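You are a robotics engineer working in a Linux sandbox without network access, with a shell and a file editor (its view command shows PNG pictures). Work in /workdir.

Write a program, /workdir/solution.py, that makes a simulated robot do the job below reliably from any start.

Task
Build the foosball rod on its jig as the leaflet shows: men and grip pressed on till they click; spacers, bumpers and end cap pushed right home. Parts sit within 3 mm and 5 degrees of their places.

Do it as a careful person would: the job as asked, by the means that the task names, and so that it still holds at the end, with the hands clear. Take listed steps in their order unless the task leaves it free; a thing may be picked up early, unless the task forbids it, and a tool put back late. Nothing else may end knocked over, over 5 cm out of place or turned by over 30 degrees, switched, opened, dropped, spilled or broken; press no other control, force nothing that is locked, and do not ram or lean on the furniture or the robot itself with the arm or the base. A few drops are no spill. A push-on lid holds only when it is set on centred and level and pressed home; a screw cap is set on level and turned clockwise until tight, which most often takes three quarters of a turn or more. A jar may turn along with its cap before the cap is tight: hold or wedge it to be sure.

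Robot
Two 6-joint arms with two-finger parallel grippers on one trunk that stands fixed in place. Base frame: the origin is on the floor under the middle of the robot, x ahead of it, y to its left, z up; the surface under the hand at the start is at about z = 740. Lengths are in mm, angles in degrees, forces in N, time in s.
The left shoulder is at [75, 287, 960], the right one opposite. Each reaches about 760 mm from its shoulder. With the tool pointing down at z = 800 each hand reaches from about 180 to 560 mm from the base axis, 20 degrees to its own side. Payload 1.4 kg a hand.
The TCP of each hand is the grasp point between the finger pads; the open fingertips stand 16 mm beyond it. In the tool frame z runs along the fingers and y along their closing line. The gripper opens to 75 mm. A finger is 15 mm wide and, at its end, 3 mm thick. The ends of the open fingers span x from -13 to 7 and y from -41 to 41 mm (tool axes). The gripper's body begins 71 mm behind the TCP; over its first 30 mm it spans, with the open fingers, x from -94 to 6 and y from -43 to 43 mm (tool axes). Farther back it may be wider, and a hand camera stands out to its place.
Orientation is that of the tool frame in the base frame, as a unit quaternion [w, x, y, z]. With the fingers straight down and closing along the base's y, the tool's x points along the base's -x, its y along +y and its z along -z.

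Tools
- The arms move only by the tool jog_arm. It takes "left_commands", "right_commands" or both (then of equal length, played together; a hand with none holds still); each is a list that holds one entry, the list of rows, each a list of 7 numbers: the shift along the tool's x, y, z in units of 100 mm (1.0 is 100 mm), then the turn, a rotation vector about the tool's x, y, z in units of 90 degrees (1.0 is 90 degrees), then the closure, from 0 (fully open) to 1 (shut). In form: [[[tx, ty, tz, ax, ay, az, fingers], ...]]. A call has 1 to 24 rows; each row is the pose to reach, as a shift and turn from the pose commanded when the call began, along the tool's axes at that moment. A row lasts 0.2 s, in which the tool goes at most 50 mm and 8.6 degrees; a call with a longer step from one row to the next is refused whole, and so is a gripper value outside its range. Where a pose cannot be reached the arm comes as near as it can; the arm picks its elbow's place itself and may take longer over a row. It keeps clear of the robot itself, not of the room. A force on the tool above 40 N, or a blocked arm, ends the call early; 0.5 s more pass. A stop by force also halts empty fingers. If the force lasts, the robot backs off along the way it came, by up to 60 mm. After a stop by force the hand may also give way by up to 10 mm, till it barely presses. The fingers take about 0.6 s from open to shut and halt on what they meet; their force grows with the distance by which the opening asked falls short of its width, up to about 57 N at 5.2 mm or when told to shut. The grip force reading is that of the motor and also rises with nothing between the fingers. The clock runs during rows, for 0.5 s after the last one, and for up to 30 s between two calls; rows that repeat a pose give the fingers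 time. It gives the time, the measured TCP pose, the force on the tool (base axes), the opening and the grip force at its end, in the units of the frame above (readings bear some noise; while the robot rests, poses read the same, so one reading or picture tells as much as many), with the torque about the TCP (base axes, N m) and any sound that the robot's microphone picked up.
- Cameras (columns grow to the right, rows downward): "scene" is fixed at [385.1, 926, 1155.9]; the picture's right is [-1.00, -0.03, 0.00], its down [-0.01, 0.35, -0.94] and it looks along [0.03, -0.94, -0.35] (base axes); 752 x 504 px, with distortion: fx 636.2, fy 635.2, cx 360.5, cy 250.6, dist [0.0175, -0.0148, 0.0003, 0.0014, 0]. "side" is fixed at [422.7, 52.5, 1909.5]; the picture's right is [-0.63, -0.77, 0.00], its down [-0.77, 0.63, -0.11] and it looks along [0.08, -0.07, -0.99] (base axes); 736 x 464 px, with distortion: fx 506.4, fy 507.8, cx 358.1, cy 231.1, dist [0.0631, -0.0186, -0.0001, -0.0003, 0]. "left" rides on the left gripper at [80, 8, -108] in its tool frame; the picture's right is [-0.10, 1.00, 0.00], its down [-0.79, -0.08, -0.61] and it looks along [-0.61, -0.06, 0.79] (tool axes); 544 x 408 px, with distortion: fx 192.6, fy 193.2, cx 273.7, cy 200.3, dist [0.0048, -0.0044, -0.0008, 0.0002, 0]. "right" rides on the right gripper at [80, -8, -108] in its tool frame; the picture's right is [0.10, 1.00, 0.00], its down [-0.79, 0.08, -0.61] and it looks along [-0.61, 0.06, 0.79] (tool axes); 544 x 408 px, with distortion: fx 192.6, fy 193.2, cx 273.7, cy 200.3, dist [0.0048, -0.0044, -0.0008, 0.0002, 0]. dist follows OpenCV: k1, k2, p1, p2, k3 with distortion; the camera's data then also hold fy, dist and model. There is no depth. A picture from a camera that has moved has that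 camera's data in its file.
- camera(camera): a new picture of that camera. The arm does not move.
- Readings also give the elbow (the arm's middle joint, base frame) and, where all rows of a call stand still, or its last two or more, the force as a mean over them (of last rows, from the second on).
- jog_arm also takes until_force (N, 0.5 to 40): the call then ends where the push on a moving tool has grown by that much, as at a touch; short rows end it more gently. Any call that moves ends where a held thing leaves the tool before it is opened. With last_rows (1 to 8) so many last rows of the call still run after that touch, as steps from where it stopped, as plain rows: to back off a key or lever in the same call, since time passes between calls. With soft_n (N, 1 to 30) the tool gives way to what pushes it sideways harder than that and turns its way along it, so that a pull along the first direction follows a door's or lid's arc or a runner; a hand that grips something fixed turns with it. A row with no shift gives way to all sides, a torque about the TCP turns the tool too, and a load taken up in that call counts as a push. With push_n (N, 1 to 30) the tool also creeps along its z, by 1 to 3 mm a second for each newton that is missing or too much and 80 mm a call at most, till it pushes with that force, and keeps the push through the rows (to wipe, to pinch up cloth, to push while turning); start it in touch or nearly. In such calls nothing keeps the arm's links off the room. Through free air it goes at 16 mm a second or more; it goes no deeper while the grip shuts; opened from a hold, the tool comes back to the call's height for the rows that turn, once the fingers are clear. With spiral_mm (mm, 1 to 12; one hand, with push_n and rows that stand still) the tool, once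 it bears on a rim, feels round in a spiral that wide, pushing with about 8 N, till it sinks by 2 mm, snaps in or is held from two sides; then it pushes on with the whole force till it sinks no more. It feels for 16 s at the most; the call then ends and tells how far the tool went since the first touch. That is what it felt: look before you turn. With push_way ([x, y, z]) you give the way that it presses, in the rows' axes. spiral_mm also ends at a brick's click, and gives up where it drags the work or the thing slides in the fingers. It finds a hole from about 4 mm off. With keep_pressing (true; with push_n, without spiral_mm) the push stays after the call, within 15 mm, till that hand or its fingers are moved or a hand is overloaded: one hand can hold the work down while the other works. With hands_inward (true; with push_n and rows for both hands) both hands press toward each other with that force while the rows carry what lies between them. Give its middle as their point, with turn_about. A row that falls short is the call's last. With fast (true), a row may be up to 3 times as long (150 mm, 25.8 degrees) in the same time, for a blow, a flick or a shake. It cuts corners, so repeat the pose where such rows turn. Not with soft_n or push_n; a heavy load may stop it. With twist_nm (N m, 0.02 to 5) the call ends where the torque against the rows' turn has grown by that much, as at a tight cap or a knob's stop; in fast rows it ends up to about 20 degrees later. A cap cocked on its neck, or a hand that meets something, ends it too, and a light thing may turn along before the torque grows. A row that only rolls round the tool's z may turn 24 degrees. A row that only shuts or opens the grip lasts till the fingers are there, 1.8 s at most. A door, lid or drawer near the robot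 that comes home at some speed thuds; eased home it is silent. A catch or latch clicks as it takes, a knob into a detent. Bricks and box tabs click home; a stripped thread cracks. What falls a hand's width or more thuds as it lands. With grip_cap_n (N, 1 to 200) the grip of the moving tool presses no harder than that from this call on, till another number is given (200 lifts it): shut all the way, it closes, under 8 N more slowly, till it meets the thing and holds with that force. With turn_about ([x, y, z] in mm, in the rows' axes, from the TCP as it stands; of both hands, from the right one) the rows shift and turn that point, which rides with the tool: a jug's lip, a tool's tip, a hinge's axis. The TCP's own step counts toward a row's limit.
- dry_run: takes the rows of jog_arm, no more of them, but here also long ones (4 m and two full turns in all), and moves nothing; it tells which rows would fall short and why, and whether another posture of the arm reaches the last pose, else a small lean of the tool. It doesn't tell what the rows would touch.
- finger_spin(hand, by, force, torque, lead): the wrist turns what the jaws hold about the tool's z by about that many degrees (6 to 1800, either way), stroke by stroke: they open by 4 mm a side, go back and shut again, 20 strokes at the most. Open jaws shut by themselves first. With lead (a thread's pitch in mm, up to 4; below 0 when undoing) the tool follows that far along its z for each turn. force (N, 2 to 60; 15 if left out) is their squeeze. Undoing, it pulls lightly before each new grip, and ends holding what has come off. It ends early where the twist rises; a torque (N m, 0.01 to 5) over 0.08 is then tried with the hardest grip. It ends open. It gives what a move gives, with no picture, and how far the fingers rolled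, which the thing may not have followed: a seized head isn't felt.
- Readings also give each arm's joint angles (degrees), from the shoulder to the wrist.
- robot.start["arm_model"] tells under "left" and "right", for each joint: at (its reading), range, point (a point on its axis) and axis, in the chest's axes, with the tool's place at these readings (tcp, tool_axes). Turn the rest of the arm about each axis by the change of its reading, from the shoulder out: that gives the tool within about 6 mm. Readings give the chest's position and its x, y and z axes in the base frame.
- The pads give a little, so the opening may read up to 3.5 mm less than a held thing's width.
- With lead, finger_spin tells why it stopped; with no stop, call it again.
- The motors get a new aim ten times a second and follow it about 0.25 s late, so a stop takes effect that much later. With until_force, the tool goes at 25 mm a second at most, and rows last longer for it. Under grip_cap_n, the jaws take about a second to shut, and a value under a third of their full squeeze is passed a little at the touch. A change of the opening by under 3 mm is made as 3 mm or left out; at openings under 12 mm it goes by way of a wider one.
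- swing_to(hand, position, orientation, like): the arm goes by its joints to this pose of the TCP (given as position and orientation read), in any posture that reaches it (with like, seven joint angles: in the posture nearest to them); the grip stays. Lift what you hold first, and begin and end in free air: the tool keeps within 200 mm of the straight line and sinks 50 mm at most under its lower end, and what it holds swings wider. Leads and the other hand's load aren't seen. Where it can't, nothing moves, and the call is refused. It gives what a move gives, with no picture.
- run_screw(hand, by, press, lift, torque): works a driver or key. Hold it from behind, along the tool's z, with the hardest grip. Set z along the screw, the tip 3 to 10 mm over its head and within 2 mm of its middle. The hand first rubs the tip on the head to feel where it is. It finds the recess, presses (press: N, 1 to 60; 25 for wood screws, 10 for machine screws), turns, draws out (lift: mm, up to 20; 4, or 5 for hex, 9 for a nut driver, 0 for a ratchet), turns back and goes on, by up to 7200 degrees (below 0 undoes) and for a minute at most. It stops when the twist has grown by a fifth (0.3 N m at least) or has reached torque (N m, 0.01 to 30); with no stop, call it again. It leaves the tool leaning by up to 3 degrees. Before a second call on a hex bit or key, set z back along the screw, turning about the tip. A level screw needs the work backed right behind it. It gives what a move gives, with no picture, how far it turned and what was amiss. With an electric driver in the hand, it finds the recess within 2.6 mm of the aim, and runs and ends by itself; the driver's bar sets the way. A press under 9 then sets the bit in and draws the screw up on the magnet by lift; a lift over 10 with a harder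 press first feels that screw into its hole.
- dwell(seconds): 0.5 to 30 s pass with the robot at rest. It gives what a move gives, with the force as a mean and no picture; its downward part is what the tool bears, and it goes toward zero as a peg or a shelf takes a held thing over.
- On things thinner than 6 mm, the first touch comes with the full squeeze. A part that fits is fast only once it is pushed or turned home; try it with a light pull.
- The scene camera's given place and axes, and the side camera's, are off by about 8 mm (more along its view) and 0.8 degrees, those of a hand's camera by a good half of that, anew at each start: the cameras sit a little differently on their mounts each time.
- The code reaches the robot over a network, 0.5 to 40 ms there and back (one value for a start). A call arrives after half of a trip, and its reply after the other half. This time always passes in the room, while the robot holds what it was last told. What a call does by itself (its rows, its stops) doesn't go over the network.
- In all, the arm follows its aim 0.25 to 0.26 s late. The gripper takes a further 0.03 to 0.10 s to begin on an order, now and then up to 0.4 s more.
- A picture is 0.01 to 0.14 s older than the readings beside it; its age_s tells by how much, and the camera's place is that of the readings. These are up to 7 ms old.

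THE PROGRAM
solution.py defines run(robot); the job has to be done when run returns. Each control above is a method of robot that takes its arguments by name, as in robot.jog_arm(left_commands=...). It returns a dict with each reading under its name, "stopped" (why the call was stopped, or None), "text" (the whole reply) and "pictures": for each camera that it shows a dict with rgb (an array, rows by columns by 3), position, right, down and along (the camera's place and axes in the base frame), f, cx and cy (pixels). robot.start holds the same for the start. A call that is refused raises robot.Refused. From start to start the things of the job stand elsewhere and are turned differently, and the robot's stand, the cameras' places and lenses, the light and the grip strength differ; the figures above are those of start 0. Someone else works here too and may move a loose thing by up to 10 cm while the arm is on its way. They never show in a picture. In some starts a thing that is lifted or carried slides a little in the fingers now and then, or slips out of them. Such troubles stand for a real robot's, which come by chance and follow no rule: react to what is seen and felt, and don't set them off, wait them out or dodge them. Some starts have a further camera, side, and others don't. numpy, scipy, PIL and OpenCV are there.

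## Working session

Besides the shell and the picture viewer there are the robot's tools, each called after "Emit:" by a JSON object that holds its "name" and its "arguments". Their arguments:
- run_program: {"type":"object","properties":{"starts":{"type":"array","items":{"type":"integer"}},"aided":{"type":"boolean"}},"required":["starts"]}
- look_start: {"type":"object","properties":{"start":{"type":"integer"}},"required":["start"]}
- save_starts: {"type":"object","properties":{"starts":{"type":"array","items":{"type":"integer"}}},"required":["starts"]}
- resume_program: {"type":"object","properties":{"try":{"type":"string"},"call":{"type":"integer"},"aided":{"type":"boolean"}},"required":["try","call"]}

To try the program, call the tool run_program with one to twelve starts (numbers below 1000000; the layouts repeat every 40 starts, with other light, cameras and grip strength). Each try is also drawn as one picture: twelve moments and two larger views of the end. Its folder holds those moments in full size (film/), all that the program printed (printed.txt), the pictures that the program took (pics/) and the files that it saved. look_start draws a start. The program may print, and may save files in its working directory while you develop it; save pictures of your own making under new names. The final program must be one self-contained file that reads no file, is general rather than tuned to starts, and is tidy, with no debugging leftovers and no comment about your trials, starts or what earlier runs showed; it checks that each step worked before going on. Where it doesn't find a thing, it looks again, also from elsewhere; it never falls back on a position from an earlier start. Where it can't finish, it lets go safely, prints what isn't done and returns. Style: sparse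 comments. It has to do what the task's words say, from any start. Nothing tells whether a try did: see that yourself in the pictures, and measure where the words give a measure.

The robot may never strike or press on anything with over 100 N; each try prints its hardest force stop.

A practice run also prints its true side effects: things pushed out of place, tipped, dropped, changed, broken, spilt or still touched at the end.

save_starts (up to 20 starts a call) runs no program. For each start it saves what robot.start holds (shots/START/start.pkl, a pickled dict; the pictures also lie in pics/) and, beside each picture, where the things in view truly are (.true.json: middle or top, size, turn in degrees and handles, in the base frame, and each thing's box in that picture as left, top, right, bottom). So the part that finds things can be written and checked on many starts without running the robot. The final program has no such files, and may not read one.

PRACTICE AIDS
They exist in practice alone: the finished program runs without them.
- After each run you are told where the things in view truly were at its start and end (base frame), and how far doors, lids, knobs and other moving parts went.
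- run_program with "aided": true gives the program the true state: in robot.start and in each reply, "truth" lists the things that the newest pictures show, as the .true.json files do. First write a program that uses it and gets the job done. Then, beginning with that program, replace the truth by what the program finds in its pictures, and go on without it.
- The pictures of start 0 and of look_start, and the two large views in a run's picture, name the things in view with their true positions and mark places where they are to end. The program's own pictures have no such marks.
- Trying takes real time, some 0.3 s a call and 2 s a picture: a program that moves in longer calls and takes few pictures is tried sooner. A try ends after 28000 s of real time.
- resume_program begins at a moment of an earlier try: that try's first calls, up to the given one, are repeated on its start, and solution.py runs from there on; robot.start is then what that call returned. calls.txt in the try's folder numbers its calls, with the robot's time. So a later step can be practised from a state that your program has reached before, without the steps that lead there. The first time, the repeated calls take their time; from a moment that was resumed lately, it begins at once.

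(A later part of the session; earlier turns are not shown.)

```bash
cd /workdir; cat src/h_steps.py
```

```text
# ---------------------------------------------------------------- the steps

SEATS = pose(np.c_[0 * NESTS, NESTS, 0 * NESTS + AXIS])
ROD_SEAT = pose([0, 0, AXIS])
ROLLS = np.arange(-10, 66, 5.0)
PUSH = {"spacer": 6, "bumper": 14, "cap": 17, "grip": 30}
FLEX = 0.47  # mm a newton by which the readings run ahead of a tool that pushes


class Job(Cell):

    # -------- laying a thing where it can be taken better

    def shell_spots(self, thing):
        """Free places on the table, with the shell level or else aslant, and the cost of fitting it from each."""
        G, middle = GRASPS[thing.kind], MIDDLES[thing.kind]
        relief = Relief([*self.bodies([thing]), (ROD, ROD_SEAT)])
        x, y, yaw = grid((-150, -135, -120, -80), np.arange(-440, 441, 20), (0, -20, 20, -45, 45, -75, 75, -110, 110, -145, 145, 180)).T
        spots = pose(np.c_[x, y, 0 * x + 7 - middle[2]], rz(yaw))
        feet = carry(spots, np.r_[thing.shape.hull[::3], thing.shape.middles])
        free = (relief.clearance(feet * [1, 1, 0], 8) > -0.5) & (feet[..., 0].min(1) > TABLE_EDGE + 18)
        spots, yaw, tools = spots[free], yaw[free], G.tools[G.final & (G.openings > 40)]
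        seats = SEATS[self.free_seats(thing.kind) or [2]]
        onward = np.min([(access(a, spots[:, None] @ tools, relief, 44) + access(a, seats[:, None] @ tools, BARE, 38).min(0)).min(1)
                         for a in self.arms], 0)
        cost = np.minimum(onward, 6) + np.abs(yaw) / 200 + norm(place(spots) - place(thing.pose), axis=1) / 2000
        order = np.argsort(cost)
        best = np.r_[order[:200], order[200::5]]
        options = [(spots[best], cost[best])]
        for roll, pitch in ((0, 0), (45, 0), (-45, 0), *((0, s * a) for a in (12, 25, 40, 55, 70) for s in (1, -1))):
            M = spots[best[::2]] @ twist(np.r_[ORIGIN, roll, pitch, 0], [HEAD if pitch > 0 else FOOT, 0, middle[2]])
            lift = 4 - carry(M, thing.shape.hull)[..., 2].min(1)
            options.append((shifted(M, np.outer(lift, EZ)), cost[best[::2]] + 2 + abs(roll + pitch) / 30))
        return [np.concatenate(column) for column in zip(*options)]

    def tube_spots(self, thing, in_hand, s):
        """Ways to stand the tube in a free cradle, or to lay it on the table, on that side."""
        relief, shape = self.relief(thing), thing.shape
        yaw, lean = grid((-90, 0, 90), np.arange(-40, 53, 15 if abs(in_hand[1, 2]) > 0.7 else 2)).T
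        R = rz(yaw) @ ry(-lean) @ DOWN @ pose(R=in_hand)
        slope = np.degrees(np.arcsin(np.abs(R[:, 2, 2]).clip(0, 1)))
        askew = np.minimum(slope, 90 - slope)
        rests = -carry(R, shape.hull)[..., 2].min(1)
        heights = np.maximum(rests, 1 - carry(R @ inv(in_hand), finger_points(40))[..., 2].min(1))
        # Laid on its side, it may roll.
        costs = 1 + 0.5 * (slope < 45) + askew / 8 + (heights - rests) / 3
        some, options = np.flatnonzero((askew < 2) | (lean % 10 == 0)), []
        for x, y in grid((-165, -135), np.arange(-60, 320, 40) * s):
            if relief.clearance(np.array([[x, y, 0]]), int(shape.half) + 30) > -0.5:
                options += [(shifted(R[k], [x, y, heights[k]]), costs[k] - y * s / 1000) for k in some]
        for x, y, z in [CRADLES[kind] for kind in (("spacer", "bumper") if shape.bore else (thing.kind,))]:
            if relief.clearance(np.array([[x, y * s, 18]]), 18) > -0.5:
                options += [(shifted(M, [x, y * s, z]), 0) for M in R[(slope < 2) & (np.abs(R[:, 1, 2]) > 0.9)]]
        return np.array([M for M, _ in options]).reshape(-1, 4, 4), np.array([cost for _, cost in options])

    def best_spot(self, arm, thing, in_hand, s, relief, spots=None):
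        """Where to put the thing, held like that, and the cost."""
        spots, cost = self.tube_spots(thing, in_hand, s) if thing.kind in TUBES else spots or self.shell_spots(thing)
        if not len(spots):
            return None, np.inf
        cost = cost + access(arm, spots @ inv(in_hand), relief, 40)
        return spots[cost.argmin()], cost.min()

    def restage(self, thing, s=1):
        G, relief, options = GRASPS[thing.kind], self.relief(thing), []
        spots = None if thing.kind in TUBES else self.shell_spots(thing)
        for arm in self.arms:
            picks = self.picks(arm, thing)
            for k in np.argsort(picks)[:min(80, np.isfinite(picks).sum())]:
                if all(picks[k] < cost - 0.5 for cost, _, _ in options):
                    in_hand = as_gripped(thing.kind, inv(G.tools[k]))
                    options.append((picks[k] + self.best_spot(arm, thing, in_hand, s, relief, spots)[1], arm, k))
        cost, arm, k = min(options, key=lambda o: o[0], default=(np.inf, None, None))
        if not np.isfinite(cost):
            return self.shove(thing)
        print(f"restage {thing.kind} at {place(thing.pose).round()} {arm.name} grasp {k} cost {cost:.1f}")  #D
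        self.pick(arm, thing, G.tools[k], G.openings[k])
        self.set_aside(arm, s)

    def shoves(self, thing):
        """Ways to push the thing over the table, best first: cost, point, direction and length."""
        G, relief, floor, options = GRASPS[thing.kind], self.relief(thing), self.relief(thing, self.rod), []
        edges = carry(thing.pose, thing.shape.points) - thing.middle
        for heading, aside, length in itertools.product(range(0, 360, 30), (0, -25, 25), (25, 50, 75)):
            way, across = rz(heading)[:3, :2].T
            met = edges[np.abs(edges @ across - aside) < 3] @ way
            rolling = norm(np.cross(way, thing.pose[:3, 2])) * (thing.kind in TUBES and abs(thing.pose[2, 2]) < 0.7)
            # What rolls is pushed only along its axis or inward, away from the table's edges.
            if not len(met) or rolling > 0.4 and (way[0] < -0.1 or way[1] * np.sign(thing.middle[1]) > 0.1):
                continue
            point = thing.middle * [1, 1, 0] + way * met.min() + across * aside
            poses = pushed(thing.pose, thing.middle, point, way, length)
            swept = carry(poses, thing.shape.hull)
            if floor.clearance(swept, 0).min() > -2 and swept[-1, :, 0].min() > TABLE_EDGE + 25 and np.abs(swept[-1, :, 1]).max() < 585:
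                cost = min((access(arm, poses[-1] @ G.tools, relief, G.openings) + G.costs).min() for arm in self.arms)
                options.append((min(cost, 9 + way[0]) + length / 80 + 2 * rolling, point, way, length))
        return sorted(options, key=lambda o: o[0])

    def shove(self, thing):
        """Pushes a thing that the jaws can't get at, with the shut fingertips, toward where they can."""
        around, relief = self.relief(), self.relief(thing)
        lean, yaw, roll = grid(np.arange(0, 64, 6), np.arange(-90, 91, 15), np.arange(0, 360, 45)).T
        tips = rz(yaw) @ ry(-lean) @ DOWN @ rz(roll) @ pose([-0.4, 0, -16])
        tips = shifted(tips, np.outer(thing.middle[2] / 2 - 2 - carry(tips, finger_points(0))[..., 2].min(1), EZ))
        for _, point, way, length in self.shoves(thing):
            options = []
            for arm, room in itertools.product(self.arms, (7, 15, 25)):
                starts, ends = shifted(tips, point - way * room), shifted(tips, point + way * length)
                costs = access(arm, starts, around, 0) + lean / 60 + room / 20
                for k in np.argsort(costs)[:min(8, np.isfinite(costs).sum())]:
                    turns = norm(gap(tips, tips[k])[:, 3:], axis=1)
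                    onward = access(arm, ends[turns < 25], relief, 0) + turns[turns < 25] / 40
                    options.append((costs[k] + onward.min(), arm, starts[k], ends[turns < 25][onward.argmin()]))
            cost, arm, start, end = min(options, key=lambda o: o[0], default=[np.inf] * 4)
            if cost < 6:
                break
        else:
            self.lose(thing, "lies where it can't be taken")
        print(f"shove {thing.kind} at {place(thing.pose).round()} {point.round()} {way.round(1)} {length} {arm.name} {gap(end, start).round()} {cost:.1f}")  #D
        if "plan" in dir(self): return self.plan(thing, pushed(thing.pose, thing.middle, point, way, length)[-1])  #D
        self.travel(arm, shifted(start, EZ * 30), 0)
        self.look(arm)
        settle({arm: start}, 1.5, 3)
        arm.slide(end, 4)
        arm.stay()
        arm.slide(shifted(arm.goal, EZ * 35 - way * 10), 8)
        self.things.remove(thing)
        self.setbacks += 1
        self.take_stock()

    def set_aside(self, arm, s):
        """Puts the held thing down in the best place, or if there is none, back where it was taken."""
        spot, cost = self.best_spot(arm, arm.held, arm.in_hand, s, self.relief(arm.held))
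        if not np.isfinite(cost):
            spot = arm.source @ arm.in_hand
            spot = shifted(spot, EZ * max(0, -carry(spot, arm.held.shape.hull)[:, 2].min()))
            self.setbacks += 1
        print("    stage at", place(spot), rotvec(spot).round(), cost)  #D
        self.put_down(arm, spot)

    # -------- shells

    def free_seats(self, kind):
        taken = [t.pose[1, 3] for t in self.things if t.kind == kind and t.fitted]
        return [j for j, y in enumerate(NESTS) if all(abs(y - other) > 50 for other in taken)]

    def fit_shell(self, kind):
        """Fits the shell that costs least, or else lays one where it can be taken for fitting."""
        G, free, shells = GRASPS[kind], self.free_seats(kind), self.loose(kind)
        if not shells:
            raise Trouble(f"a {NAMES[kind]} wasn't found")
        picks = {(t, arm): self.picks(arm, t) for t in shells for arm in self.arms}
        fits = {arm: np.where(G.final, access(arm, SEATS[free][:, None] @ G.tools, BARE, 38), np.inf) for arm in self.arms}
        table = np.array([np.min([(picks[t, arm] + fits[arm]).min(1) for arm in self.arms], 0) for t in shells])
        rows, columns = linear_sum_assignment(np.minimum(table, 4))
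        i, j = min(zip(rows, columns), key=lambda pair: table[pair])
        if table[i, j] >= 4:
            return self.restage(min(shells, key=lambda t: min(picks[t, arm].min() for arm in self.arms)))
        thing = shells[i]
        arm = min(self.arms, key=lambda a: (picks[thing, a] + fits[a][j]).min())
        k = (picks[thing, arm] + fits[arm][j]).argmin()
        print(f"{kind} at {place(thing.pose)[:2].round()} {angle(*thing.pose[:2, 0]):.0f} {arm.name} grasp {k} -> {free[j]}")  #D
        self.pick(arm, thing, G.tools[k], G.openings[k])
        self.seat_shell(arm, SEATS[free[j]])

    def seat_shell(self, arm, seat):
        thing, plain = arm.held, arm.held.kind == "plain"
        self.travel(arm, shifted(seat @ inv(arm.in_hand), EZ * 22))
        self.look(arm, SLIP)
        out, across, bias = arm.outward, np.cross(EZ, arm.outward), 0.0
        for attempt in range(4):
            if not np.isfinite(access(arm, (seat @ inv(arm.in_hand))[None], BARE, 38)[0]):
                raise Trouble(f"the {NAMES[thing.kind]} sits badly in the hand")
            # A soft arm that bears down creeps outward, so the shell starts short of its place and is swept over it.
            start = shifted(seat, across * bias - out * (1.5 + 0.7 * attempt))
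            self.hover(arm, shifted(start, EZ * (7 if plain else 9)))
            tool, t = start @ inv(arm.in_hand), np.arange(18)
            way = arm.way(tool, 2.5)
            wobble = np.outer(sin(t * 72) * np.minimum(t, 17 - t).clip(0, 2) * (1 + 0.2 * attempt), across)
            sweep = shifted(tool, np.outer(np.minimum(t / 15, 1) * (4.5 + attempt), out))
            arm.follow([*way, *sweep], np.outer(np.r_[np.zeros(len(way)), np.full(18, 1.5)], -EZ),
                       np.r_[np.zeros((len(way), 6)), arm.inch(wobble)])
            self.look(arm)
            miss = gap(thing.pose, seat)
            print("    down", miss.round(1), arm.force.round(1))  #D
            if in_nest(miss, 0) if plain else miss[2] < 2.6 + 0.5 * attempt and self.snap(arm):
                break
            bias = np.clip(bias - 0.6 * miss[:3] @ across, -3, 3)
        else:
            raise Trouble(f"the {NAMES[thing.kind]} doesn't go home")
        self.let_go(arm)
        thing.fitted, thing.pose = not plain, seat
        view = self.look(arm)
        if plain:
            self.refind(thing, view, spread(1.5, 2))
            miss = gap(thing.pose, seat)
            print("    left at", miss.round(1))  #D
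            if not in_nest(miss, 0.2 * self.leeway):
                raise Trouble("a plain shell isn't down in its nest")
            thing.fitted, thing.pose = True, shifted(seat, miss[:3].clip(-0.8, 0.8) * [1, 1, 0])

    def hover(self, arm, goal):
        """Brings the held shell to the goal, by sight."""
        arm.slide(goal @ inv(arm.in_hand), 6)
        for _ in range(3):
            settle({arm: goal @ inv(arm.in_hand)}, (0.7, 0.7, 2.5), 4)
            self.look(arm)
            print("    over", gap(arm.held.pose, goal).round(1))  #D
            if norm(gap(arm.held.pose, goal)[:2]) < 1:
                return

    def snap(self, arm):
        """Presses in harder and harder strokes, partly along the fingers to spare the wrist, till the halves click."""
        way = arm.goal[:3, 2] * [0.5, 0.5, 0] - EZ
        for peak in (19, 25, 31):
            stroke = np.r_[np.arange(2.5, peak, 2.5), [peak] * 4, np.arange(peak - 6, 1, -6), 1, 1]
            reply = arm.follow([arm.goal] * len(stroke), np.outer(stroke, way))
            print("    press", peak, arm.force.round(1))  #D
            self.still_held(arm)
            if clicked(reply) or reply["stopped"]:
                break
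        return clicked(reply)

    # -------- the rod

    def rod_grasp(self, arm):
        y, lean, tilt, side = grid(np.r_[180, 330:450:20], np.arange(0, 76, 5), (-30, -15, 0, 15), (1, -1)).T
        grasps = pose(np.outer(y * arm.s, EY), ry(-lean) @ rz(90 * arm.s * side) @ DOWN @ ry(tilt)) @ pose([0, 0, -3])
        relief = Relief([(JIG, np.eye(4)), *(t.body for t in self.things)])
        cost = sum(access(arm, M @ grasps, relief, 34) for M in (self.rod.pose, ROD_SEAT))
        cost += (lean + np.abs(tilt)) / 60 + 0.4 * (y > 180) + np.where(side < 0, 0.3, 0.6 * (y > 340))
        print("rod grasp", arm.name, [v[cost.argmin()] for v in (y, lean, tilt, side, cost)])  #D
        if not np.isfinite(cost.min()):
            raise Trouble("the rod is out of reach")
        return grasps[cost.argmin()]

    def spot_rod(self, views, slack):
        """Sees where the rod is: across by its edges, along by its pins or men. Returns how far that is from its seat."""
        rod, free, trials = self.rod, 0.6 if self.laden else 0.01, []
        near = spread((0.6, free, 0.6), (0.12, free, 0.12)) * slack ** 2
        for prior in (near, *(spread((far, far * free, 3), (0.6, 6 * free, far / 5)) for far in (10, 25))):
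            fit = Fit(views, [rod.body], place(rod.pose), prior, self.bodies([rod]))
            M = fit.move @ rod.pose
            slide, roll, pins = (0, 0, 0) if self.laden else find_pins(views, M)
            if pins > 0.38:
< truncated lines 248-356 >
...s = [(ROD, ROD_SEAT), *(t.body for t in self.things if t.fitted)]
            rod.shape = Shape([(carry(inv(ROD_SEAT) @ M, part), material) for shape, M in bodies
                               for part, material in zip(shape.parts, shape.material)])
        miss = self.spot_rod([view for arm in self.arms for view in self.views_of(arm, (0, 150 * arm.s, AXIS), 170)], 3)
        if rod.score < 0.25 or not rod_is_in(miss, 0 if self.laden else 2 + 0.2 * self.leeway):
            raise Trouble("the rod isn't down in its place")
        rod.fitted, rod.shape, rod.pose = True, ROD, shifted(ROD_SEAT, EY * miss[1].clip(-0.8, 0.8))
        self.checked = len(self.undone()) == 1

    def release_rod(self):
        for arm in self.arms:
            arm.stay()
            arm.held, arm.load = None, 0
        move({arm: arm.goal for arm in self.arms})
        grip(self.arms, 34)
        move({arm: arm.goal @ pose([0, 0, -35]) for arm in self.arms}, 8)

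    # -------- rings, cap and grip

    def threading(self, arm, kind, in_hand, start):
        """The best roll of the hand about the rod for taking a tube, held like that, on from start, and the cost."""
        ys = np.array([start, HOMES[kind] if goes_home(kind, in_hand) else ROD_END - 45])
        tools = on_rod(arm.s, ys[:, None], ROLLS) @ inv(in_hand)
        cost = access(arm, tools, BARE, 36).sum(0) + np.abs(ROLLS) / 60
        cost += np.maximum(min(PUSH[kind], 26) - arm.strength(tools[1], EY), 0) / 4
        return ROLLS[cost.argmin()], cost.min()

    def fit_tube(self, kind, arm):
        """Puts a tube on that arm's end of the rod, or else lays it where it can be taken for that."""
        G, s = GRASPS[kind], arm.s
        thing = min(self.loose(kind), key=lambda t: norm(place(t.pose) - [-100, 400 * s, 0]) - 300 * t.threaded(s), default=None)
        if thing is None:
            raise Trouble(f"a {NAMES[kind]} wasn't found")
        if thing.threaded(s):
            y = abs(thing.pose[1, 3])
            options = [(*self.threading(arm, kind, inv(G.tools[k]), y), k) for k in range(0, len(G.tools), 96)
                       if G.final[k] and goes_home(kind, inv(G.tools[k]))]
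            roll, _, k = min(options, key=lambda o: o[1] + G.costs[o[2]] / 2)
            thing.pose = on_rod(s, y, roll)
            self.take(arm, thing, G.tools[k], G.openings[k])
        else:
            picks = np.where(G.final, self.picks(arm, thing), np.inf)
            start = ROD_END + thing.shape.half + 25
            options = [(*self.threading(arm, kind, as_gripped(kind, inv(G.tools[k])), start), k) for k in np.argsort(picks)[:24]]
            roll, cost, k = min(options, key=lambda o: o[1] + picks[o[2]])
            if cost + picks[k] > 6:
                return self.restage(thing, s)
            print(f"{kind} at {place(thing.pose).round()} {thing.pose[:3, 2].round(2)} {arm.name} grasp {k} cost {cost:.1f}")  #D
            # The rod's end alone doesn't tell its distance, so the hand first sights the jig from there.
            self.travel(arm, shifted(on_rod(s, start - 195, roll), EZ * 55) @ inv(as_gripped(kind, inv(G.tools[k]))), G.openings[k])
            shot = arm.view(), arm.q, arm.width
            self.pick(arm, thing, G.tools[k], G.openings[k])
            arm.locate(*shot, self.bodies(self.loose()), [])
            roll = self.thread(arm)
        home = goes_home(kind, arm.in_hand)
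        done = self.drive(arm, HOMES[kind] if home else ROD_END - 40, home)
        y = max(s * carry(arm.tool, place(arm.in_hand))[1], HOMES[kind])
        if thing.shape.bore and y > ROD_END - 10:
            arm.slide(shifted(arm.goal, s * EY * 45), 6)
            raise Trouble(f"the {NAMES[kind]} sticks on the rod's end")
        self.let_go(arm, -s * EY * 0.6)
        thing.pose = on_rod(s, y, roll)
        self.refind(thing, self.look(arm), spread((0.5, 4, 0.5), 1))
        y = s * thing.pose[1, 3]
        print("    left at", place(thing.pose).round(1), done)  #D
        thing.fitted = done and abs(y - HOMES[kind] + 1) < 3.4 + 0.3 * self.leeway
        thing.pose = on_rod(s, y, 0)
        self.setbacks += home and not thing.fitted

    def line_up(self, arm, goal):
        """Brings the held tube's mouth to where it is at the goal. Returns the tool's pose for that, and the mouth in the hand."""
        thing, front = arm.held, EZ * arm.held.shape.half
        for _ in range(3):
            settle({arm: goal @ inv(arm.in_hand)}, (0.7, 1.5, 0.7), 3, carry(arm.in_hand, front))
            self.look(arm)
            miss = carry(thing.pose, front) - carry(goal, front)
            print("    before", miss.round(1), thing.pose[:3, 2].round(2))  #D
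            if norm(miss[::2]) < 0.9:
                break
        return goal @ inv(arm.in_hand), carry(arm.in_hand, front)

    def tap(self, arm, touching):
        """Sets the held tube's mouth on the rod's end, as in that pose, and works it on. Returns where it bore if it didn't go."""
        thing, s, t = arm.held, arm.s, np.arange(16)
        tool, mouth = self.line_up(arm, touching @ pose([0, 0, -4]))
        print("    TRUE", place(thing.pose), true_of(arm, thing.kind, place(thing.pose)))  #D
        for stage in range(3):
            landed = (t > 4) | (stage > 0)
            shifts = np.c_[1.5 * sin(t * 72) * landed, 1.5 * sin(t * 96) * landed, np.where(landed, 10, 2 * t + 2)]
            forces = np.interp(16 * stage + t, (10, 15, 31, 47), (0, 2.5, 5.5, 9)).clip(0, PUSH[thing.kind] - 2.5)
            arm.follow([tool] * 16, np.outer(forces, -s * EY), arm.inch(shifts @ touching[:3, :3].T, mouth))
            self.still_held(arm)
            depth = ROD_END - s * carry(arm.tool, mouth)[1] - FLEX * max(s * arm.force[1], 0)
            print("    enter", forces[-1], round(depth, 1), arm.force, arm.width, true_of(arm, thing.kind, place(thing.pose)))  #D
            if depth > min(thing.shape.half + 5, 13):
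                arm.stay()
                return None
            if stage == 0:
                bore = carry(arm.tool, mouth)
                print("    bore", carry(inv(on_rod(s, ROD_END, 0)), bore).round(1), carry(inv(touching), bore).round(1))  #D
        arm.follow([tool, *arm.way(shifted(tool, s * EY * (4 + depth)), 4)], s * EY * depth / 4)
        return bore

    def approach(self, arm):
        """Brings the held tube before the rod's end. Returns the hand's roll and the tube's pose when it touches."""
        thing = arm.held
        roll, cost = self.threading(arm, thing.kind, arm.in_hand, ROD_END + thing.shape.half + 25)
        if abs(arm.in_hand[1, 2]) > 0.7 or not np.isfinite(cost):
            raise Trouble(f"the {NAMES[thing.kind]} sits badly in the hand")
        touching = on_rod(arm.s, ROD_END + thing.shape.half, roll)
        self.travel(arm, touching @ pose([0, 0, -22]) @ inv(arm.in_hand))
        return roll, touching

    def thread(self, arm):
        """Feels the held tube onto the rod's end, each time where that is now likeliest to be. Returns the hand's roll."""
        thing, planned, doubt = arm.held, None, 0
        spots, front = grid(np.arange(-9, 9.1, 0.5), np.arange(-6, 6.1, 0.5)), EZ * thing.shape.half
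        for _ in range(20):
            if planned is None or norm(gap(arm.in_hand, planned)) > 8:
                (roll, touching), planned = self.approach(arm), arm.in_hand
                # A sheen makes a tube look farther than it is, so it may also still sit as it was grasped.
                sheen, drift = carry(inv(arm.in_hand) @ arm.grasped, front)[:2], np.zeros(2)
                hope = sum(weight / (1 + norm((spots + shift - [0.5, 0]) / [thing.shape.half / 40 + 4, 3], axis=1) ** 2) ** 2.5
                           for weight, shift in ((1, 0), (0.6, sheen)))
            else:
                aim = spots[hope.argmax()]
                print("TAP", aim, drift.round(1))  #D
                bore = self.tap(arm, touching @ pose([*(aim - drift), 0]))
                if bore is None:
                    print("RESULT", carry(inv(touching), carry(arm.tool @ arm.in_hand, EZ * thing.shape.half)).round(1), True)  #D
                    return roll
                bore = carry(inv(touching), bore)[:2]
                hope *= 1 - 0.9 * np.exp(-0.5 * (norm(spots - bore, axis=1) / 1.45) ** 2)
                drift = np.clip(drift + 0.5 * (bore - aim), -3, 3)
            view = self.look(arm, SLIP)
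            doubt += 0 if thing.shape.bore else min(self.backwardness(arm, view) - 0.01, 0.05)
            if doubt > 0.06:
                arm.in_hand = arm.taken = as_gripped(thing.kind, arm.in_hand @ rx(180))
                raise Trouble(f"the {NAMES[thing.kind]} is the wrong way round")
        raise Trouble(f"the {NAMES[thing.kind]} doesn't go on the rod")

    def drive(self, arm, end, firmly):
        """Pushes the held tube along the rod to the end, and firmly against it. Tells whether that went as it should."""
        kind, s, centre = arm.held.kind, arm.s, place(arm.in_hand)
        # The rod guides the tube, so the hand keeps its own line and holds a ring loosely enough to let it right itself.
        line, push, stroke = shifted(arm.tool, -EY * carry(arm.tool, centre)[1]), 0.0, 12
        squeeze = 10 if kind == "spacer" else SQUEEZE[kind]

        def left():
            return s * carry(arm.tool, centre)[1] - end + FLEX * max(s * arm.force[1], 0)

        for _ in range(45):
            # A ring that sticks on the way is cocked, and comes free when it is taken anew.
            before = left()
            most = min(9 if before > 15 and kind != "grip" else PUSH[kind], arm.strength(arm.tool, EY))
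            if before < (-12 if firmly else 5):
                break
            stroke = min(stroke, max(before, 5))
            goal = shifted(line, EY * (carry(arm.tool, centre)[1] - s * stroke))
            way = [*arm.way(goal, 8), *[goal] * (4 if push > 2 and before > 12 else 1)]
            t = np.arange(len(way))[::-1]
            wobble = np.c_[sin(t * 90), 0 * t, sin(t * 120)] * 2 * (push > 2 and before > 12)
            # Leaning down a little keeps the men in their nests.
            reply = arm.follow(way, -push * (s * EY + 0.1 * EZ), arm.inch(wobble, centre), grip_cap_n=max(squeeze, 2.2 * push))
            print("    drive", round(push, 1), round(stroke), round(left(), 1), gap(arm.tool, goal)[[0, 2, 3, 4, 5]].round(1), arm.force, arm.width, true_of(arm, kind, carry(arm.tool, centre)))  #D
            self.still_held(arm)
            if clicked(reply) or reply["stopped"]:
                break
            if before - left() > stroke / 2 and before > 6:
                push, stroke = min(max(s * arm.force[1] - 1, 0), most), min(2 * stroke, 45)
            elif push > most - 0.5:
                break
            elif kind == "grip" and before < 6 and push > most - 7:
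                # Where the wrist can't keep up enough force, it can still give a short jab.
                push = max(most, 22)
            else:
                push, stroke = min(push + 3, most), 8
        goal = shifted(line, EY * (carry(arm.tool, centre)[1] + s * FLEX * max(s * arm.force[1], 0)))
        arm.follow([goal] * 2, -s * EY * 2 * firmly)
        return firmly and (kind != "grip" or clicked(reply))

    # -------- the whole

    def steps(self):
        """The leaflet's steps, each as its name, a test of whether it is done, and a piece of work toward that."""
        def shells(kind):
            return f"the {kind} shells", lambda: not self.free_seats(kind), lambda: self.fit_shell(kind)

        def tube(kind, arm):
            return f"the {arm.name} {NAMES[kind]}", lambda: self.is_on(kind, arm), lambda: self.fit_tube(kind, arm)

        return [shells("plain"), ("the rod", lambda: self.rod.fitted, self.fit_rod), shells("striped"),
                *(tube(kind, arm) for kind in ("spacer", "bumper") for arm in self.arms), *(tube(ENDS[a.name], a) for a in self.arms),
                ("the last check", lambda: self.checked, self.check_seat)]

    def undone(self):
        return [(name, work) for name, done, work in self.steps() if not done()]

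    def back_off(self):
        """After a trouble: puts down what is held and lifts the hands."""
        if self.arms[0].held is self.rod:
            self.release_rod()
        for arm in self.arms:
            arm.stay()
            arm.follow([arm.goal] * 4)
            if arm.held and arm.width < 0.6 * arm.span:
                self.things.remove(arm.held)
                arm.held = None
            if arm.held:
                arm.held.pose = arm.tool @ arm.in_hand
                if arm.held.kind in TUBES and arm.held.threaded(arm.s):
                    self.let_go(arm)
                else:
                    self.set_aside(arm, arm.s)
            else:
                arm.grip(max(arm.opening, 40))
                arm.slide(shifted(arm.goal, upward(arm.goal) * 40))

    def finish(self):
        if self.undone():
            self.back_off()
        for arm in self.arms:
            self.park(arm)

    def build(self):
        self.survey()
        self.work()

    def work(self):
        upset, best = bool(self.missing()), 0
        for _ in range(80):
            if not self.undone():
                return
            checkpoint(self)  #D
            try:
                if upset:
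                    self.back_off()
                    if self.setbacks > 1 and self.rod.fitted and not self.free_seats("striped"):
                        self.check_seat()
                    self.take_stock()
                    upset = False
                self.undone()[0][1]()
            except (Trouble, self.robot.Refused) as trouble:
                print(f"Trouble with {self.undone()[0][0]}: {trouble}.")
                upset, self.setbacks = True, self.setbacks + 1
            count = sum(t.fitted for t in [self.rod, *self.things])
            if count > best:
                best, self.setbacks = count, 0
            if self.setbacks > 9:
                return


def clicked(reply):
    return any(line.startswith("heard") and ("snap" in line or "click" in line) for line in reply["text"].splitlines())


def in_nest(miss, slack):
    return norm(miss[:2]) < 4 and -2.5 < miss[2] < 1.6 + slack and norm(miss[3:5]) < 3.5 + slack and abs(miss[5]) < 4


def rod_is_in(miss, slack):
    x, y, z, tilt, roll, yaw = miss
    return max(abs(x) - 2.5, z + 4.2 * abs(tilt) - 2.3, 4.2 * abs(yaw) - 2.5) < slack and abs(y) < 3 and abs(roll) < 10


def goes_home(kind, in_hand):
    """Whether the hand, holding the tube like that, stays clear of the rod and the men all the way."""
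    return not SHAPES[kind].bore or -6 < angle(*in_hand[::2, 2]) < 26


def run(robot):
    job = Job(robot)
    for part in (job.build, job.finish):
        try:
            part()
        except (Trouble, robot.Refused) as trouble:
            print(f"Stopped: {trouble}.")
    checkpoint(job)  #D
    if job.undone():
        print("Not done:", ", ".join(name for name, _ in job.undone()))
```

```bash
cd /workdir; sed -n 245,360p src/h_steps.py
```

```text
            M = fit.move @ rod.pose
            slide, roll, pins = (0, 0, 0) if self.laden else find_pins(views, M)
            if pins > 0.38:
                M = M @ pose(slide * EY, ry(roll * (abs(roll) > 35)))
            # The rod mirrors the wood, which blurs its edges, so its pins have a say too.
            trials.append((fit.score + 0.4 * max(pins - 0.3, 0) - 0.08 * bool(trials), M))
            print(f"    rod {fit.score:.2f} {fit.count} {fit.x.round(1)} pins {slide} {roll} {pins:.2f} at {gap(M, ROD_SEAT).round(1)}")  #D
            if trials[0][0] > 0.27:
                break
        rod.score, rod.pose = max(trials, key=lambda trial: trial[0])
        return gap(rod.pose, ROD_SEAT)

    def look_at_rod(self, slack=1.0):
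        views = [self.look(arm) for arm in self.arms]
        if self.arms[0].held:
            if min(arm.width for arm in self.arms) < 8:
                raise Trouble("the rod slipped out of a hand")
            poses = [arm.tool @ arm.taken for arm in self.arms]
            ys = [inv(arm.taken)[1, 3] for arm in self.arms]
            a, b = (carry(M, EY * y) for M, y in zip(poses, ys))
            y, x = unit(a - b), unit(np.cross(a - b, poses[0][:3, 2] + poses[1][:3, 2]))
            self.rod.pose = pose((a + b - y * sum(ys)) / 2, np.c_[x, y, np.cross(x, y)])
        miss = self.spot_rod(views, slack)
        for arm in self.arms:
            arm.in_hand = inv(arm.tool) @ self.rod.pose
        return miss

    def holding(self, M):
        """The poses of both hands that put the rod at M."""
        return {arm: M @ inv(arm.in_hand) for arm in self.arms}

    def bear(self, load):
        for arm in self.arms:
            arm.load = load

    def fit_rod(self):
        for thing in self.loose():
            x, y, _ = carry(thing.pose, thing.shape.hull).T
            if x.min() < 22 and x.max() > -22 and np.abs(y).min() < ROD_END + 70 and not self.laden:
                return self.restage(thing, np.sign(y.mean()))
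        grasps = {arm: self.rod_grasp(arm) for arm in self.arms}
        for arm, grasp in grasps.items():
            self.travel(arm, shifted(self.rod.pose @ grasp @ pose([0, 0, -25]), EZ * 25), 34)
        self.look_at_rod(2)
        move({arm: self.rod.pose @ grasp @ pose([0, 0, -22]) for arm, grasp in grasps.items()})
        self.look_at_rod()
        goals = {arm: self.rod.pose @ grasp for arm, grasp in grasps.items()}
        move(goals, 6)
        settle(goals, 1.2, 3)
        grip(self.arms, 0)
        print("    gripped", [(a.width, a.force) for a in self.arms])  #D
        if not all(11 < arm.width < 20 for arm in self.arms):
            raise Trouble("the jaws missed the rod")
        for arm in self.arms:
            arm.held, arm.span = self.rod, arm.width
            arm.in_hand = arm.taken = inv(arm.tool) @ self.rod.pose
        self.carry_rod(ROD_SEAT)
        for roll in (0, 0) if self.laden else (0, 8, -8, 0, 16, -16):
            if self.seat_rod(ROD_SEAT @ ry(roll)):
                self.release_rod()
                return self.check_seat()
        if not self.laden and all(np.isfinite(arm.strain(M)) for arm, M in self.holding(ROD_REST).items()):
            self.carry_rod(ROD_REST)
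            self.lower_rod(ROD_REST)
        raise Trouble("the rod doesn't go home")

    def carry_rod(self, M):
        """Lifts the rod and brings it over M."""
        self.bear(3.5 if self.laden else 2.5)
        here, height = self.rod.pose, max(self.rod.pose[2, 3] + 20, 80 - 15 * self.laden)
        move(self.holding(shifted(here, EZ * (height - here[2, 3]))), 10)
        move(self.holding(shifted(M, EZ * (height - M[2, 3]))), 12)
        self.look_at_rod(3)

    def lower_rod(self, M):
        """Brings the rod to just over M, by sight, and sets it down."""
        over = shifted(M, EZ * 10)
        self.bear(3.5 if self.laden else 2.5)
        move(self.holding(over), 6)
        for _ in range(3):
            settle(self.holding(over), (0.8, 1.2, 2), 3)
            self.look_at_rod()
            miss = gap(self.rod.pose, over)
            if abs(miss[0]) + 4.2 * abs(miss[5]) < 1.5 and abs(miss[1]) < 2:
                break
        move(self.holding(M), 2.5)
        self.bear(0.8)

    def seat_rod(self, seat):
        """Sets the rod down and draws it to and fro till its pins drop in. Tells whether they then hold it both ways."""
        self.lower_rod(seat)
        goals, t, ends = self.holding(seat), np.arange(24), []
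        shake = np.outer(1.5 * sin(t * 75), EX)
        for k in range(5):
            pull = np.outer(np.interp(t, (0, 21), (-0.5 * (k > 0), 1)) * 3.3 * (-1) ** k, EY)
            play({arm: arm.orders([M] * 24, pull) + arm.inch(shake) for arm, M in goals.items()})
            ends.append(np.mean([arm.tool[1, 3] - M[1, 3] for arm, M in goals.items()]))
            print("    drawn", round(ends[-1], 1), [(gap(a.tool, M)[:3].round(1), a.force) for a, M in goals.items()])  #D
            caught = k > 0 and abs(ends[-1] - ends[-2]) < 12.5 and abs(ends[-1] + ends[-2]) < 18
            if caught:
                break
        middle = shifted(seat, EY * np.mean(ends[-2:]) * caught)
        play({arm: arm.orders([M] * 6, np.outer(np.linspace(1, 0, 6), pull[-1])) for arm, M in self.holding(middle).items()})
        self.rod.pose = seat
        return caught

    def check_seat(self):
        """Sees from near by whether the rod, with all that is fixed on it, lies in its place."""
        rod = self.rod
        rod.fitted, rod.pose = False, shifted(ROD_SEAT, EZ * 0.5)
        if not self.free_seats("striped"):
            bodies = [(ROD, ROD_SEAT), *(t.body for t in self.things if t.fitted)]
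            rod.shape = Shape([(carry(inv(ROD_SEAT) @ M, part), material) for shape, M in bodies
                               for part, material in zip(shape.parts, shape.material)])
        miss = self.spot_rod([view for arm in self.arms for view in self.views_of(arm, (0, 150 * arm.s, AXIS), 170)], 3)
        if rod.score < 0.25 or not rod_is_in(miss, 0 if self.laden else 2 + 0.2 * self.leeway):
```

```bash
cd /workdir; grep -v "^    travel\|^    settle\|look right\|look left\|   shell \[\|   tube \[\|TRUE" runs/038_start192/log.txt | cut -c1-220 | tail -130
```

```text
    [pic 511]    travel [ 0.7 -0.3  0.8 -0.3 -0.3  0.2]
    refind 0.75 82 [-0.2  0.7 -0.1 -2.  -0.7 -0.4]
    refind 0.75 104 [ 0.1 -0.1 -0.  -1.5 -2.5  1.1]
    gripped 24.8 0 [-0.9  0.1 -1.2 -0.2  0.6  0.3]
    [pic 522]    in hand 0 0.71 63 [ 0.3 -0.1  0.6  0.  -1.4 -0. ] 0.71 0.71 0.71 0.72 0.72
    [pic 524]    in hand 0 0.74 63 [ 0.3 -0.1  0.7  0.  -1.3 -0.1] 0.74 0.75 0.74 0.75 0.75
TAP [0. 0.] [0. 0.]
    [pic 528]    in hand 0 0.75 63 [ 0.3 -0.1  0.7  0.  -1.3 -0.1] 0.75 0.75 0.75
    before [-1.   0.6 -0.4] [ 0. -1.  0.]
    [pic 530]    in hand 0 0.74 63 [ 0.3 -0.1  0.7  0.  -1.5 -0.1] 0.74 0.75 0.74
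    before [-1.7  1.9 -0.3] [ 0. -1.  0.]
    [pic 534]    in hand 0 0.75 63 [ 0.3 -0.1  0.6  0.  -1.8 -0.1] 0.75 0.76 0.75
    before [-0.1  1.   0.9] [ 0.01 -1.   -0.  ]
    enter 2.5 3.7 [ 1.5   3.5  -0.11] 24.0 
    bore [ 1.8 -1.6  5.4] [ 0.2 -2.4 15.4]
    enter 5.5 4.7 [-0.1   5.4   0.12] 24.0 
    enter 9.0 5.1 [1.9 9.6 0.4] 24.0 
    [pic 539]    in hand 0 0.73 63 [ 0.3 -0.1  0.6  0.  -1.6 -0. ] 0.73 0.73 0.73 0.74 0.75
TAP [0.  0.5] [ 0.1 -1.2]
    [pic 544]    in hand 0 0.75 63 [ 0.3 -0.1  0.7  0.  -1.1 -0.1] 0.75 0.76 0.75
    before [-0.1  0.4  0.2] [-0. -1.  0.]
    enter 2.5 7.0 [ 0.97  3.61 -1.8 ] 24.0 
    bore [1.7 1.2 8.7] [ 2.2 -2.1 18.7]
    enter 5.5 21.5 [ 1.49  2.9  -0.61] 26.8 
RESULT [ 3.   1.1 32.8] True
    drive 0.0 12 175.0 [ 1.3 -0.1  0.9 -0.2  1. ] [ 0.88  1.65 -0.27] 26.8 
    drive 3.0 8 172.7 [ 0.5 -0.5  0.7  0.1  0.8] [0.31 3.   0.81] 26.8 
    drive 6.0 8 169.0 [ 0.3 -0.6  0.5  0.2  0.7] [-0.59  4.5   1.02] 26.8 
    drive 9.0 8 161.3 [-0.1 -1.   0.5  0.2  0.2] [-0.69  6.5   1.13] 26.8 
    drive 5.5 16 143.8 [ 0.2 -0.2  0.6  0.2  0.2] [-0.02  4.3  -0.99] 26.8 
    drive 3.3 32 112.9 [ 1.  -0.4  0.5 -0.3  0.5] [-0.59  2.6   0.82] 26.8 
    drive 1.6 45 72.7 [ 0.8 -0.   0.6 -0.1  0.6] [0.68 2.03 0.08] 26.8 
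    drive 1.0 45 31.1 [ 0.7 -0.2  0.5 -0.2  0.7] [-0.41  1.02  0.15] 26.8 
    drive 0.0 31 28.2 [ 1.9 -0.1  1.5  0.4  2.6] [-4.97  5.86  4.46] 26.8 
    drive 3.0 8 13.5 [-1.1  0.2  0.1 -0.6 -0.6] [ 2.    1.3  -0.03] 26.8 
    drive 0.3 14 0.7 [-0.6  0.2  0.5 -0.1  0. ] [-0.25  0.14 -0.04] 26.8 
    drive 0 5 -2.5 [-0.4  0.1  0.2 -0.1  0.2] [ 0.09 -0.18 -0.26] 26.8 
    drive 3 5 -3.5 [-0.7  0.2  0.2  0.1  0.2] [-0.18  3.88  0.08] 26.8 
    drive 6 5 -3.8 [-0.6  0.1  0.1  0.1  0.2] [-2.27  6.95  1.57] 26.8 
    drive 9 5 -4.1 [-1.2  0.1 -0.2 -0.1  0.1] [-1.43 10.13  1.52] 26.8 
    drive 12 5 -4.5 [-1.2  0.2 -0.1  0.5 -0. ] [-1.58 13.13  2.17] 26.4 
    drive 14 5 -4.6 [-1.3  0.4 -0.1  0.5 -0. ] [-2.16 15.69  3.75] 26.4 
    refind 0.67 69 [-0.4  0.6 -0.6  0.1 -0.1  0.3]
    left at [ -0.4 275.6  46.8] True
== checkpoint 568 t=839.9 cpu=90
bumper at [-185. -420.   29.] [-0. -1.  0.] right grasp 157 cost 1.6
    [pic 570]    travel [-0.   0.2 -1.3  0.2 -0.  -0.3]
    refind 0.23 91 [ 9.1  6.   0.1 -0.6 -1.8  0.4]
Trouble with the right bumper: the bumper isn't where it was expected.
== checkpoint 572 t=846.1 cpu=90
   threaded bumper -1 262.0 -0.53 fit 0.14 5.3
missing ['bumper']
   threaded bumper -1 262.0 -0.53 fit 0.30 4.4
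missing ['bumper']
   threaded bumper -1 262.0 -0.53 fit 0.11 5.1
missing ['bumper']
Trouble with the right bumper: a bumper wasn't found.
== checkpoint 630 t=932.2 cpu=102
    rod 0.43 1477 [-1.  -0.8 -0.8 -0.   0.6  0. ] pins 0 0 0.00 at [-1.  -0.8 -0.3 -0.   0.6  0. ]
   threaded bumper -1 262.0 -0.53 fit 0.23 3.9
missing ['bumper']
   threaded bumper -1 262.0 -0.53 fit 0.12 5.3
missing ['bumper']
   threaded bumper -1 262.0 -0.53 fit 0.22 4.6
missing ['bumper']
Trouble with the right bumper: a bumper wasn't found.
== checkpoint 694 t=1031.7 cpu=115
    rod 0.44 1478 [-1.  -0.8 -0.8 -0.   0.6  0. ] pins 0 0 0.00 at [-1.  -0.8 -0.3 -0.   0.6  0. ]
   threaded bumper -1 262.0 -0.53 fit 0.14 5.6
missing ['bumper']
   threaded bumper -1 262.0 -0.53 fit 0.13 5.4
missing ['bumper']
   threaded bumper -1 262.0 -0.53 fit 0.19 3.8
missing ['bumper']
Trouble with the right bumper: a bumper wasn't found.
== checkpoint 758 t=1130.9 cpu=128
    rod 0.44 1481 [-1.1 -0.8 -0.6 -0.   0.4  0. ] pins 0 0 0.00 at [-1.1 -0.8 -0.1 -0.   0.4  0. ]
   threaded bumper -1 262.0 -0.53 fit 0.15 5.3
missing ['bumper']
   threaded bumper -1 262.0 -0.53 fit 0.16 5.1
missing ['bumper']
   threaded bumper -1 262.0 -0.53 fit 0.25 3.7
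missing ['bumper']
Trouble with the right bumper: a bumper wasn't found.
== checkpoint 822 t=1230.1 cpu=141
    rod 0.44 1472 [-1.1 -0.8 -0.7 -0.   0.4  0. ] pins 0 0 0.00 at [-1.1 -0.8 -0.2 -0.   0.4  0. ]
   threaded bumper -1 262.0 -0.53 fit 0.16 5.1
missing ['bumper']
   threaded bumper -1 262.0 -0.53 fit 0.14 5.3
missing ['bumper']
   threaded bumper -1 262.0 -0.53 fit 0.29 3.7
missing ['bumper']
Trouble with the right bumper: a bumper wasn't found.
== checkpoint 886 t=1328.3 cpu=152
    rod 0.43 1476 [-1.  -0.8 -0.8 -0.   0.5  0. ] pins 0 0 0.00 at [-1.  -0.8 -0.3 -0.   0.5  0. ]
   threaded bumper -1 262.0 -0.53 fit 0.14 5.1
missing ['bumper']
   threaded bumper -1 262.0 -0.53 fit 0.15 5.4
missing ['bumper']
   threaded bumper -1 262.0 -0.53 fit 0.21 4.6
missing ['bumper']
Trouble with the right bumper: a bumper wasn't found.
== checkpoint 950 t=1426.2 cpu=164
    rod 0.43 1470 [-1.  -0.8 -0.8 -0.   0.5 -0. ] pins 0 0 0.00 at [-1.  -0.8 -0.3 -0.   0.5 -0. ]
   threaded bumper -1 262.0 -0.53 fit 0.14 5.1
missing ['bumper']
   threaded bumper -1 262.0 -0.53 fit 0.19 5.5
missing ['bumper']
   threaded bumper -1 262.0 -0.53 fit 0.13 5.3
missing ['bumper']
Trouble with the right bumper: a bumper wasn't found.
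== checkpoint 1014 t=1524.0 cpu=176
    rod 0.44 1477 [-1.  -0.8 -0.7 -0.   0.3 -0. ] pins 0 0 0.00 at [-1.  -0.8 -0.2 -0.   0.3 -0. ]
   threaded bumper -1 262.0 -0.53 fit 0.15 5.6
missing ['bumper']
   threaded bumper -1 262.0 -0.53 fit 0.14 5.6
missing ['bumper']
   threaded bumper -1 262.0 -0.53 fit 0.16 5.1
missing ['bumper']
Trouble with the right bumper: a bumper wasn't found.
== checkpoint 1078 t=1622.1 cpu=187
    rod 0.43 1469 [-1.  -0.8 -0.8 -0.   0.6  0. ] pins 0 0 0.00 at [-1.  -0.8 -0.3 -0.   0.6  0. ]
   threaded bumper -1 262.0 -0.53 fit 0.37 11.5
missing []
    refind 0.00 9 [-0.  1. -0. -0. -0. -0.]
    refind 0.00 11 [0. 0. 0. 0. 0. 0.]
Trouble with the right bumper: the hand doesn't get where it should.
== checkpoint 1120 t=1691.1 cpu=191
Not done: the right bumper, the left end cap, the right grip, the last check
== end 1120 t=1691.1 cpu=191
```

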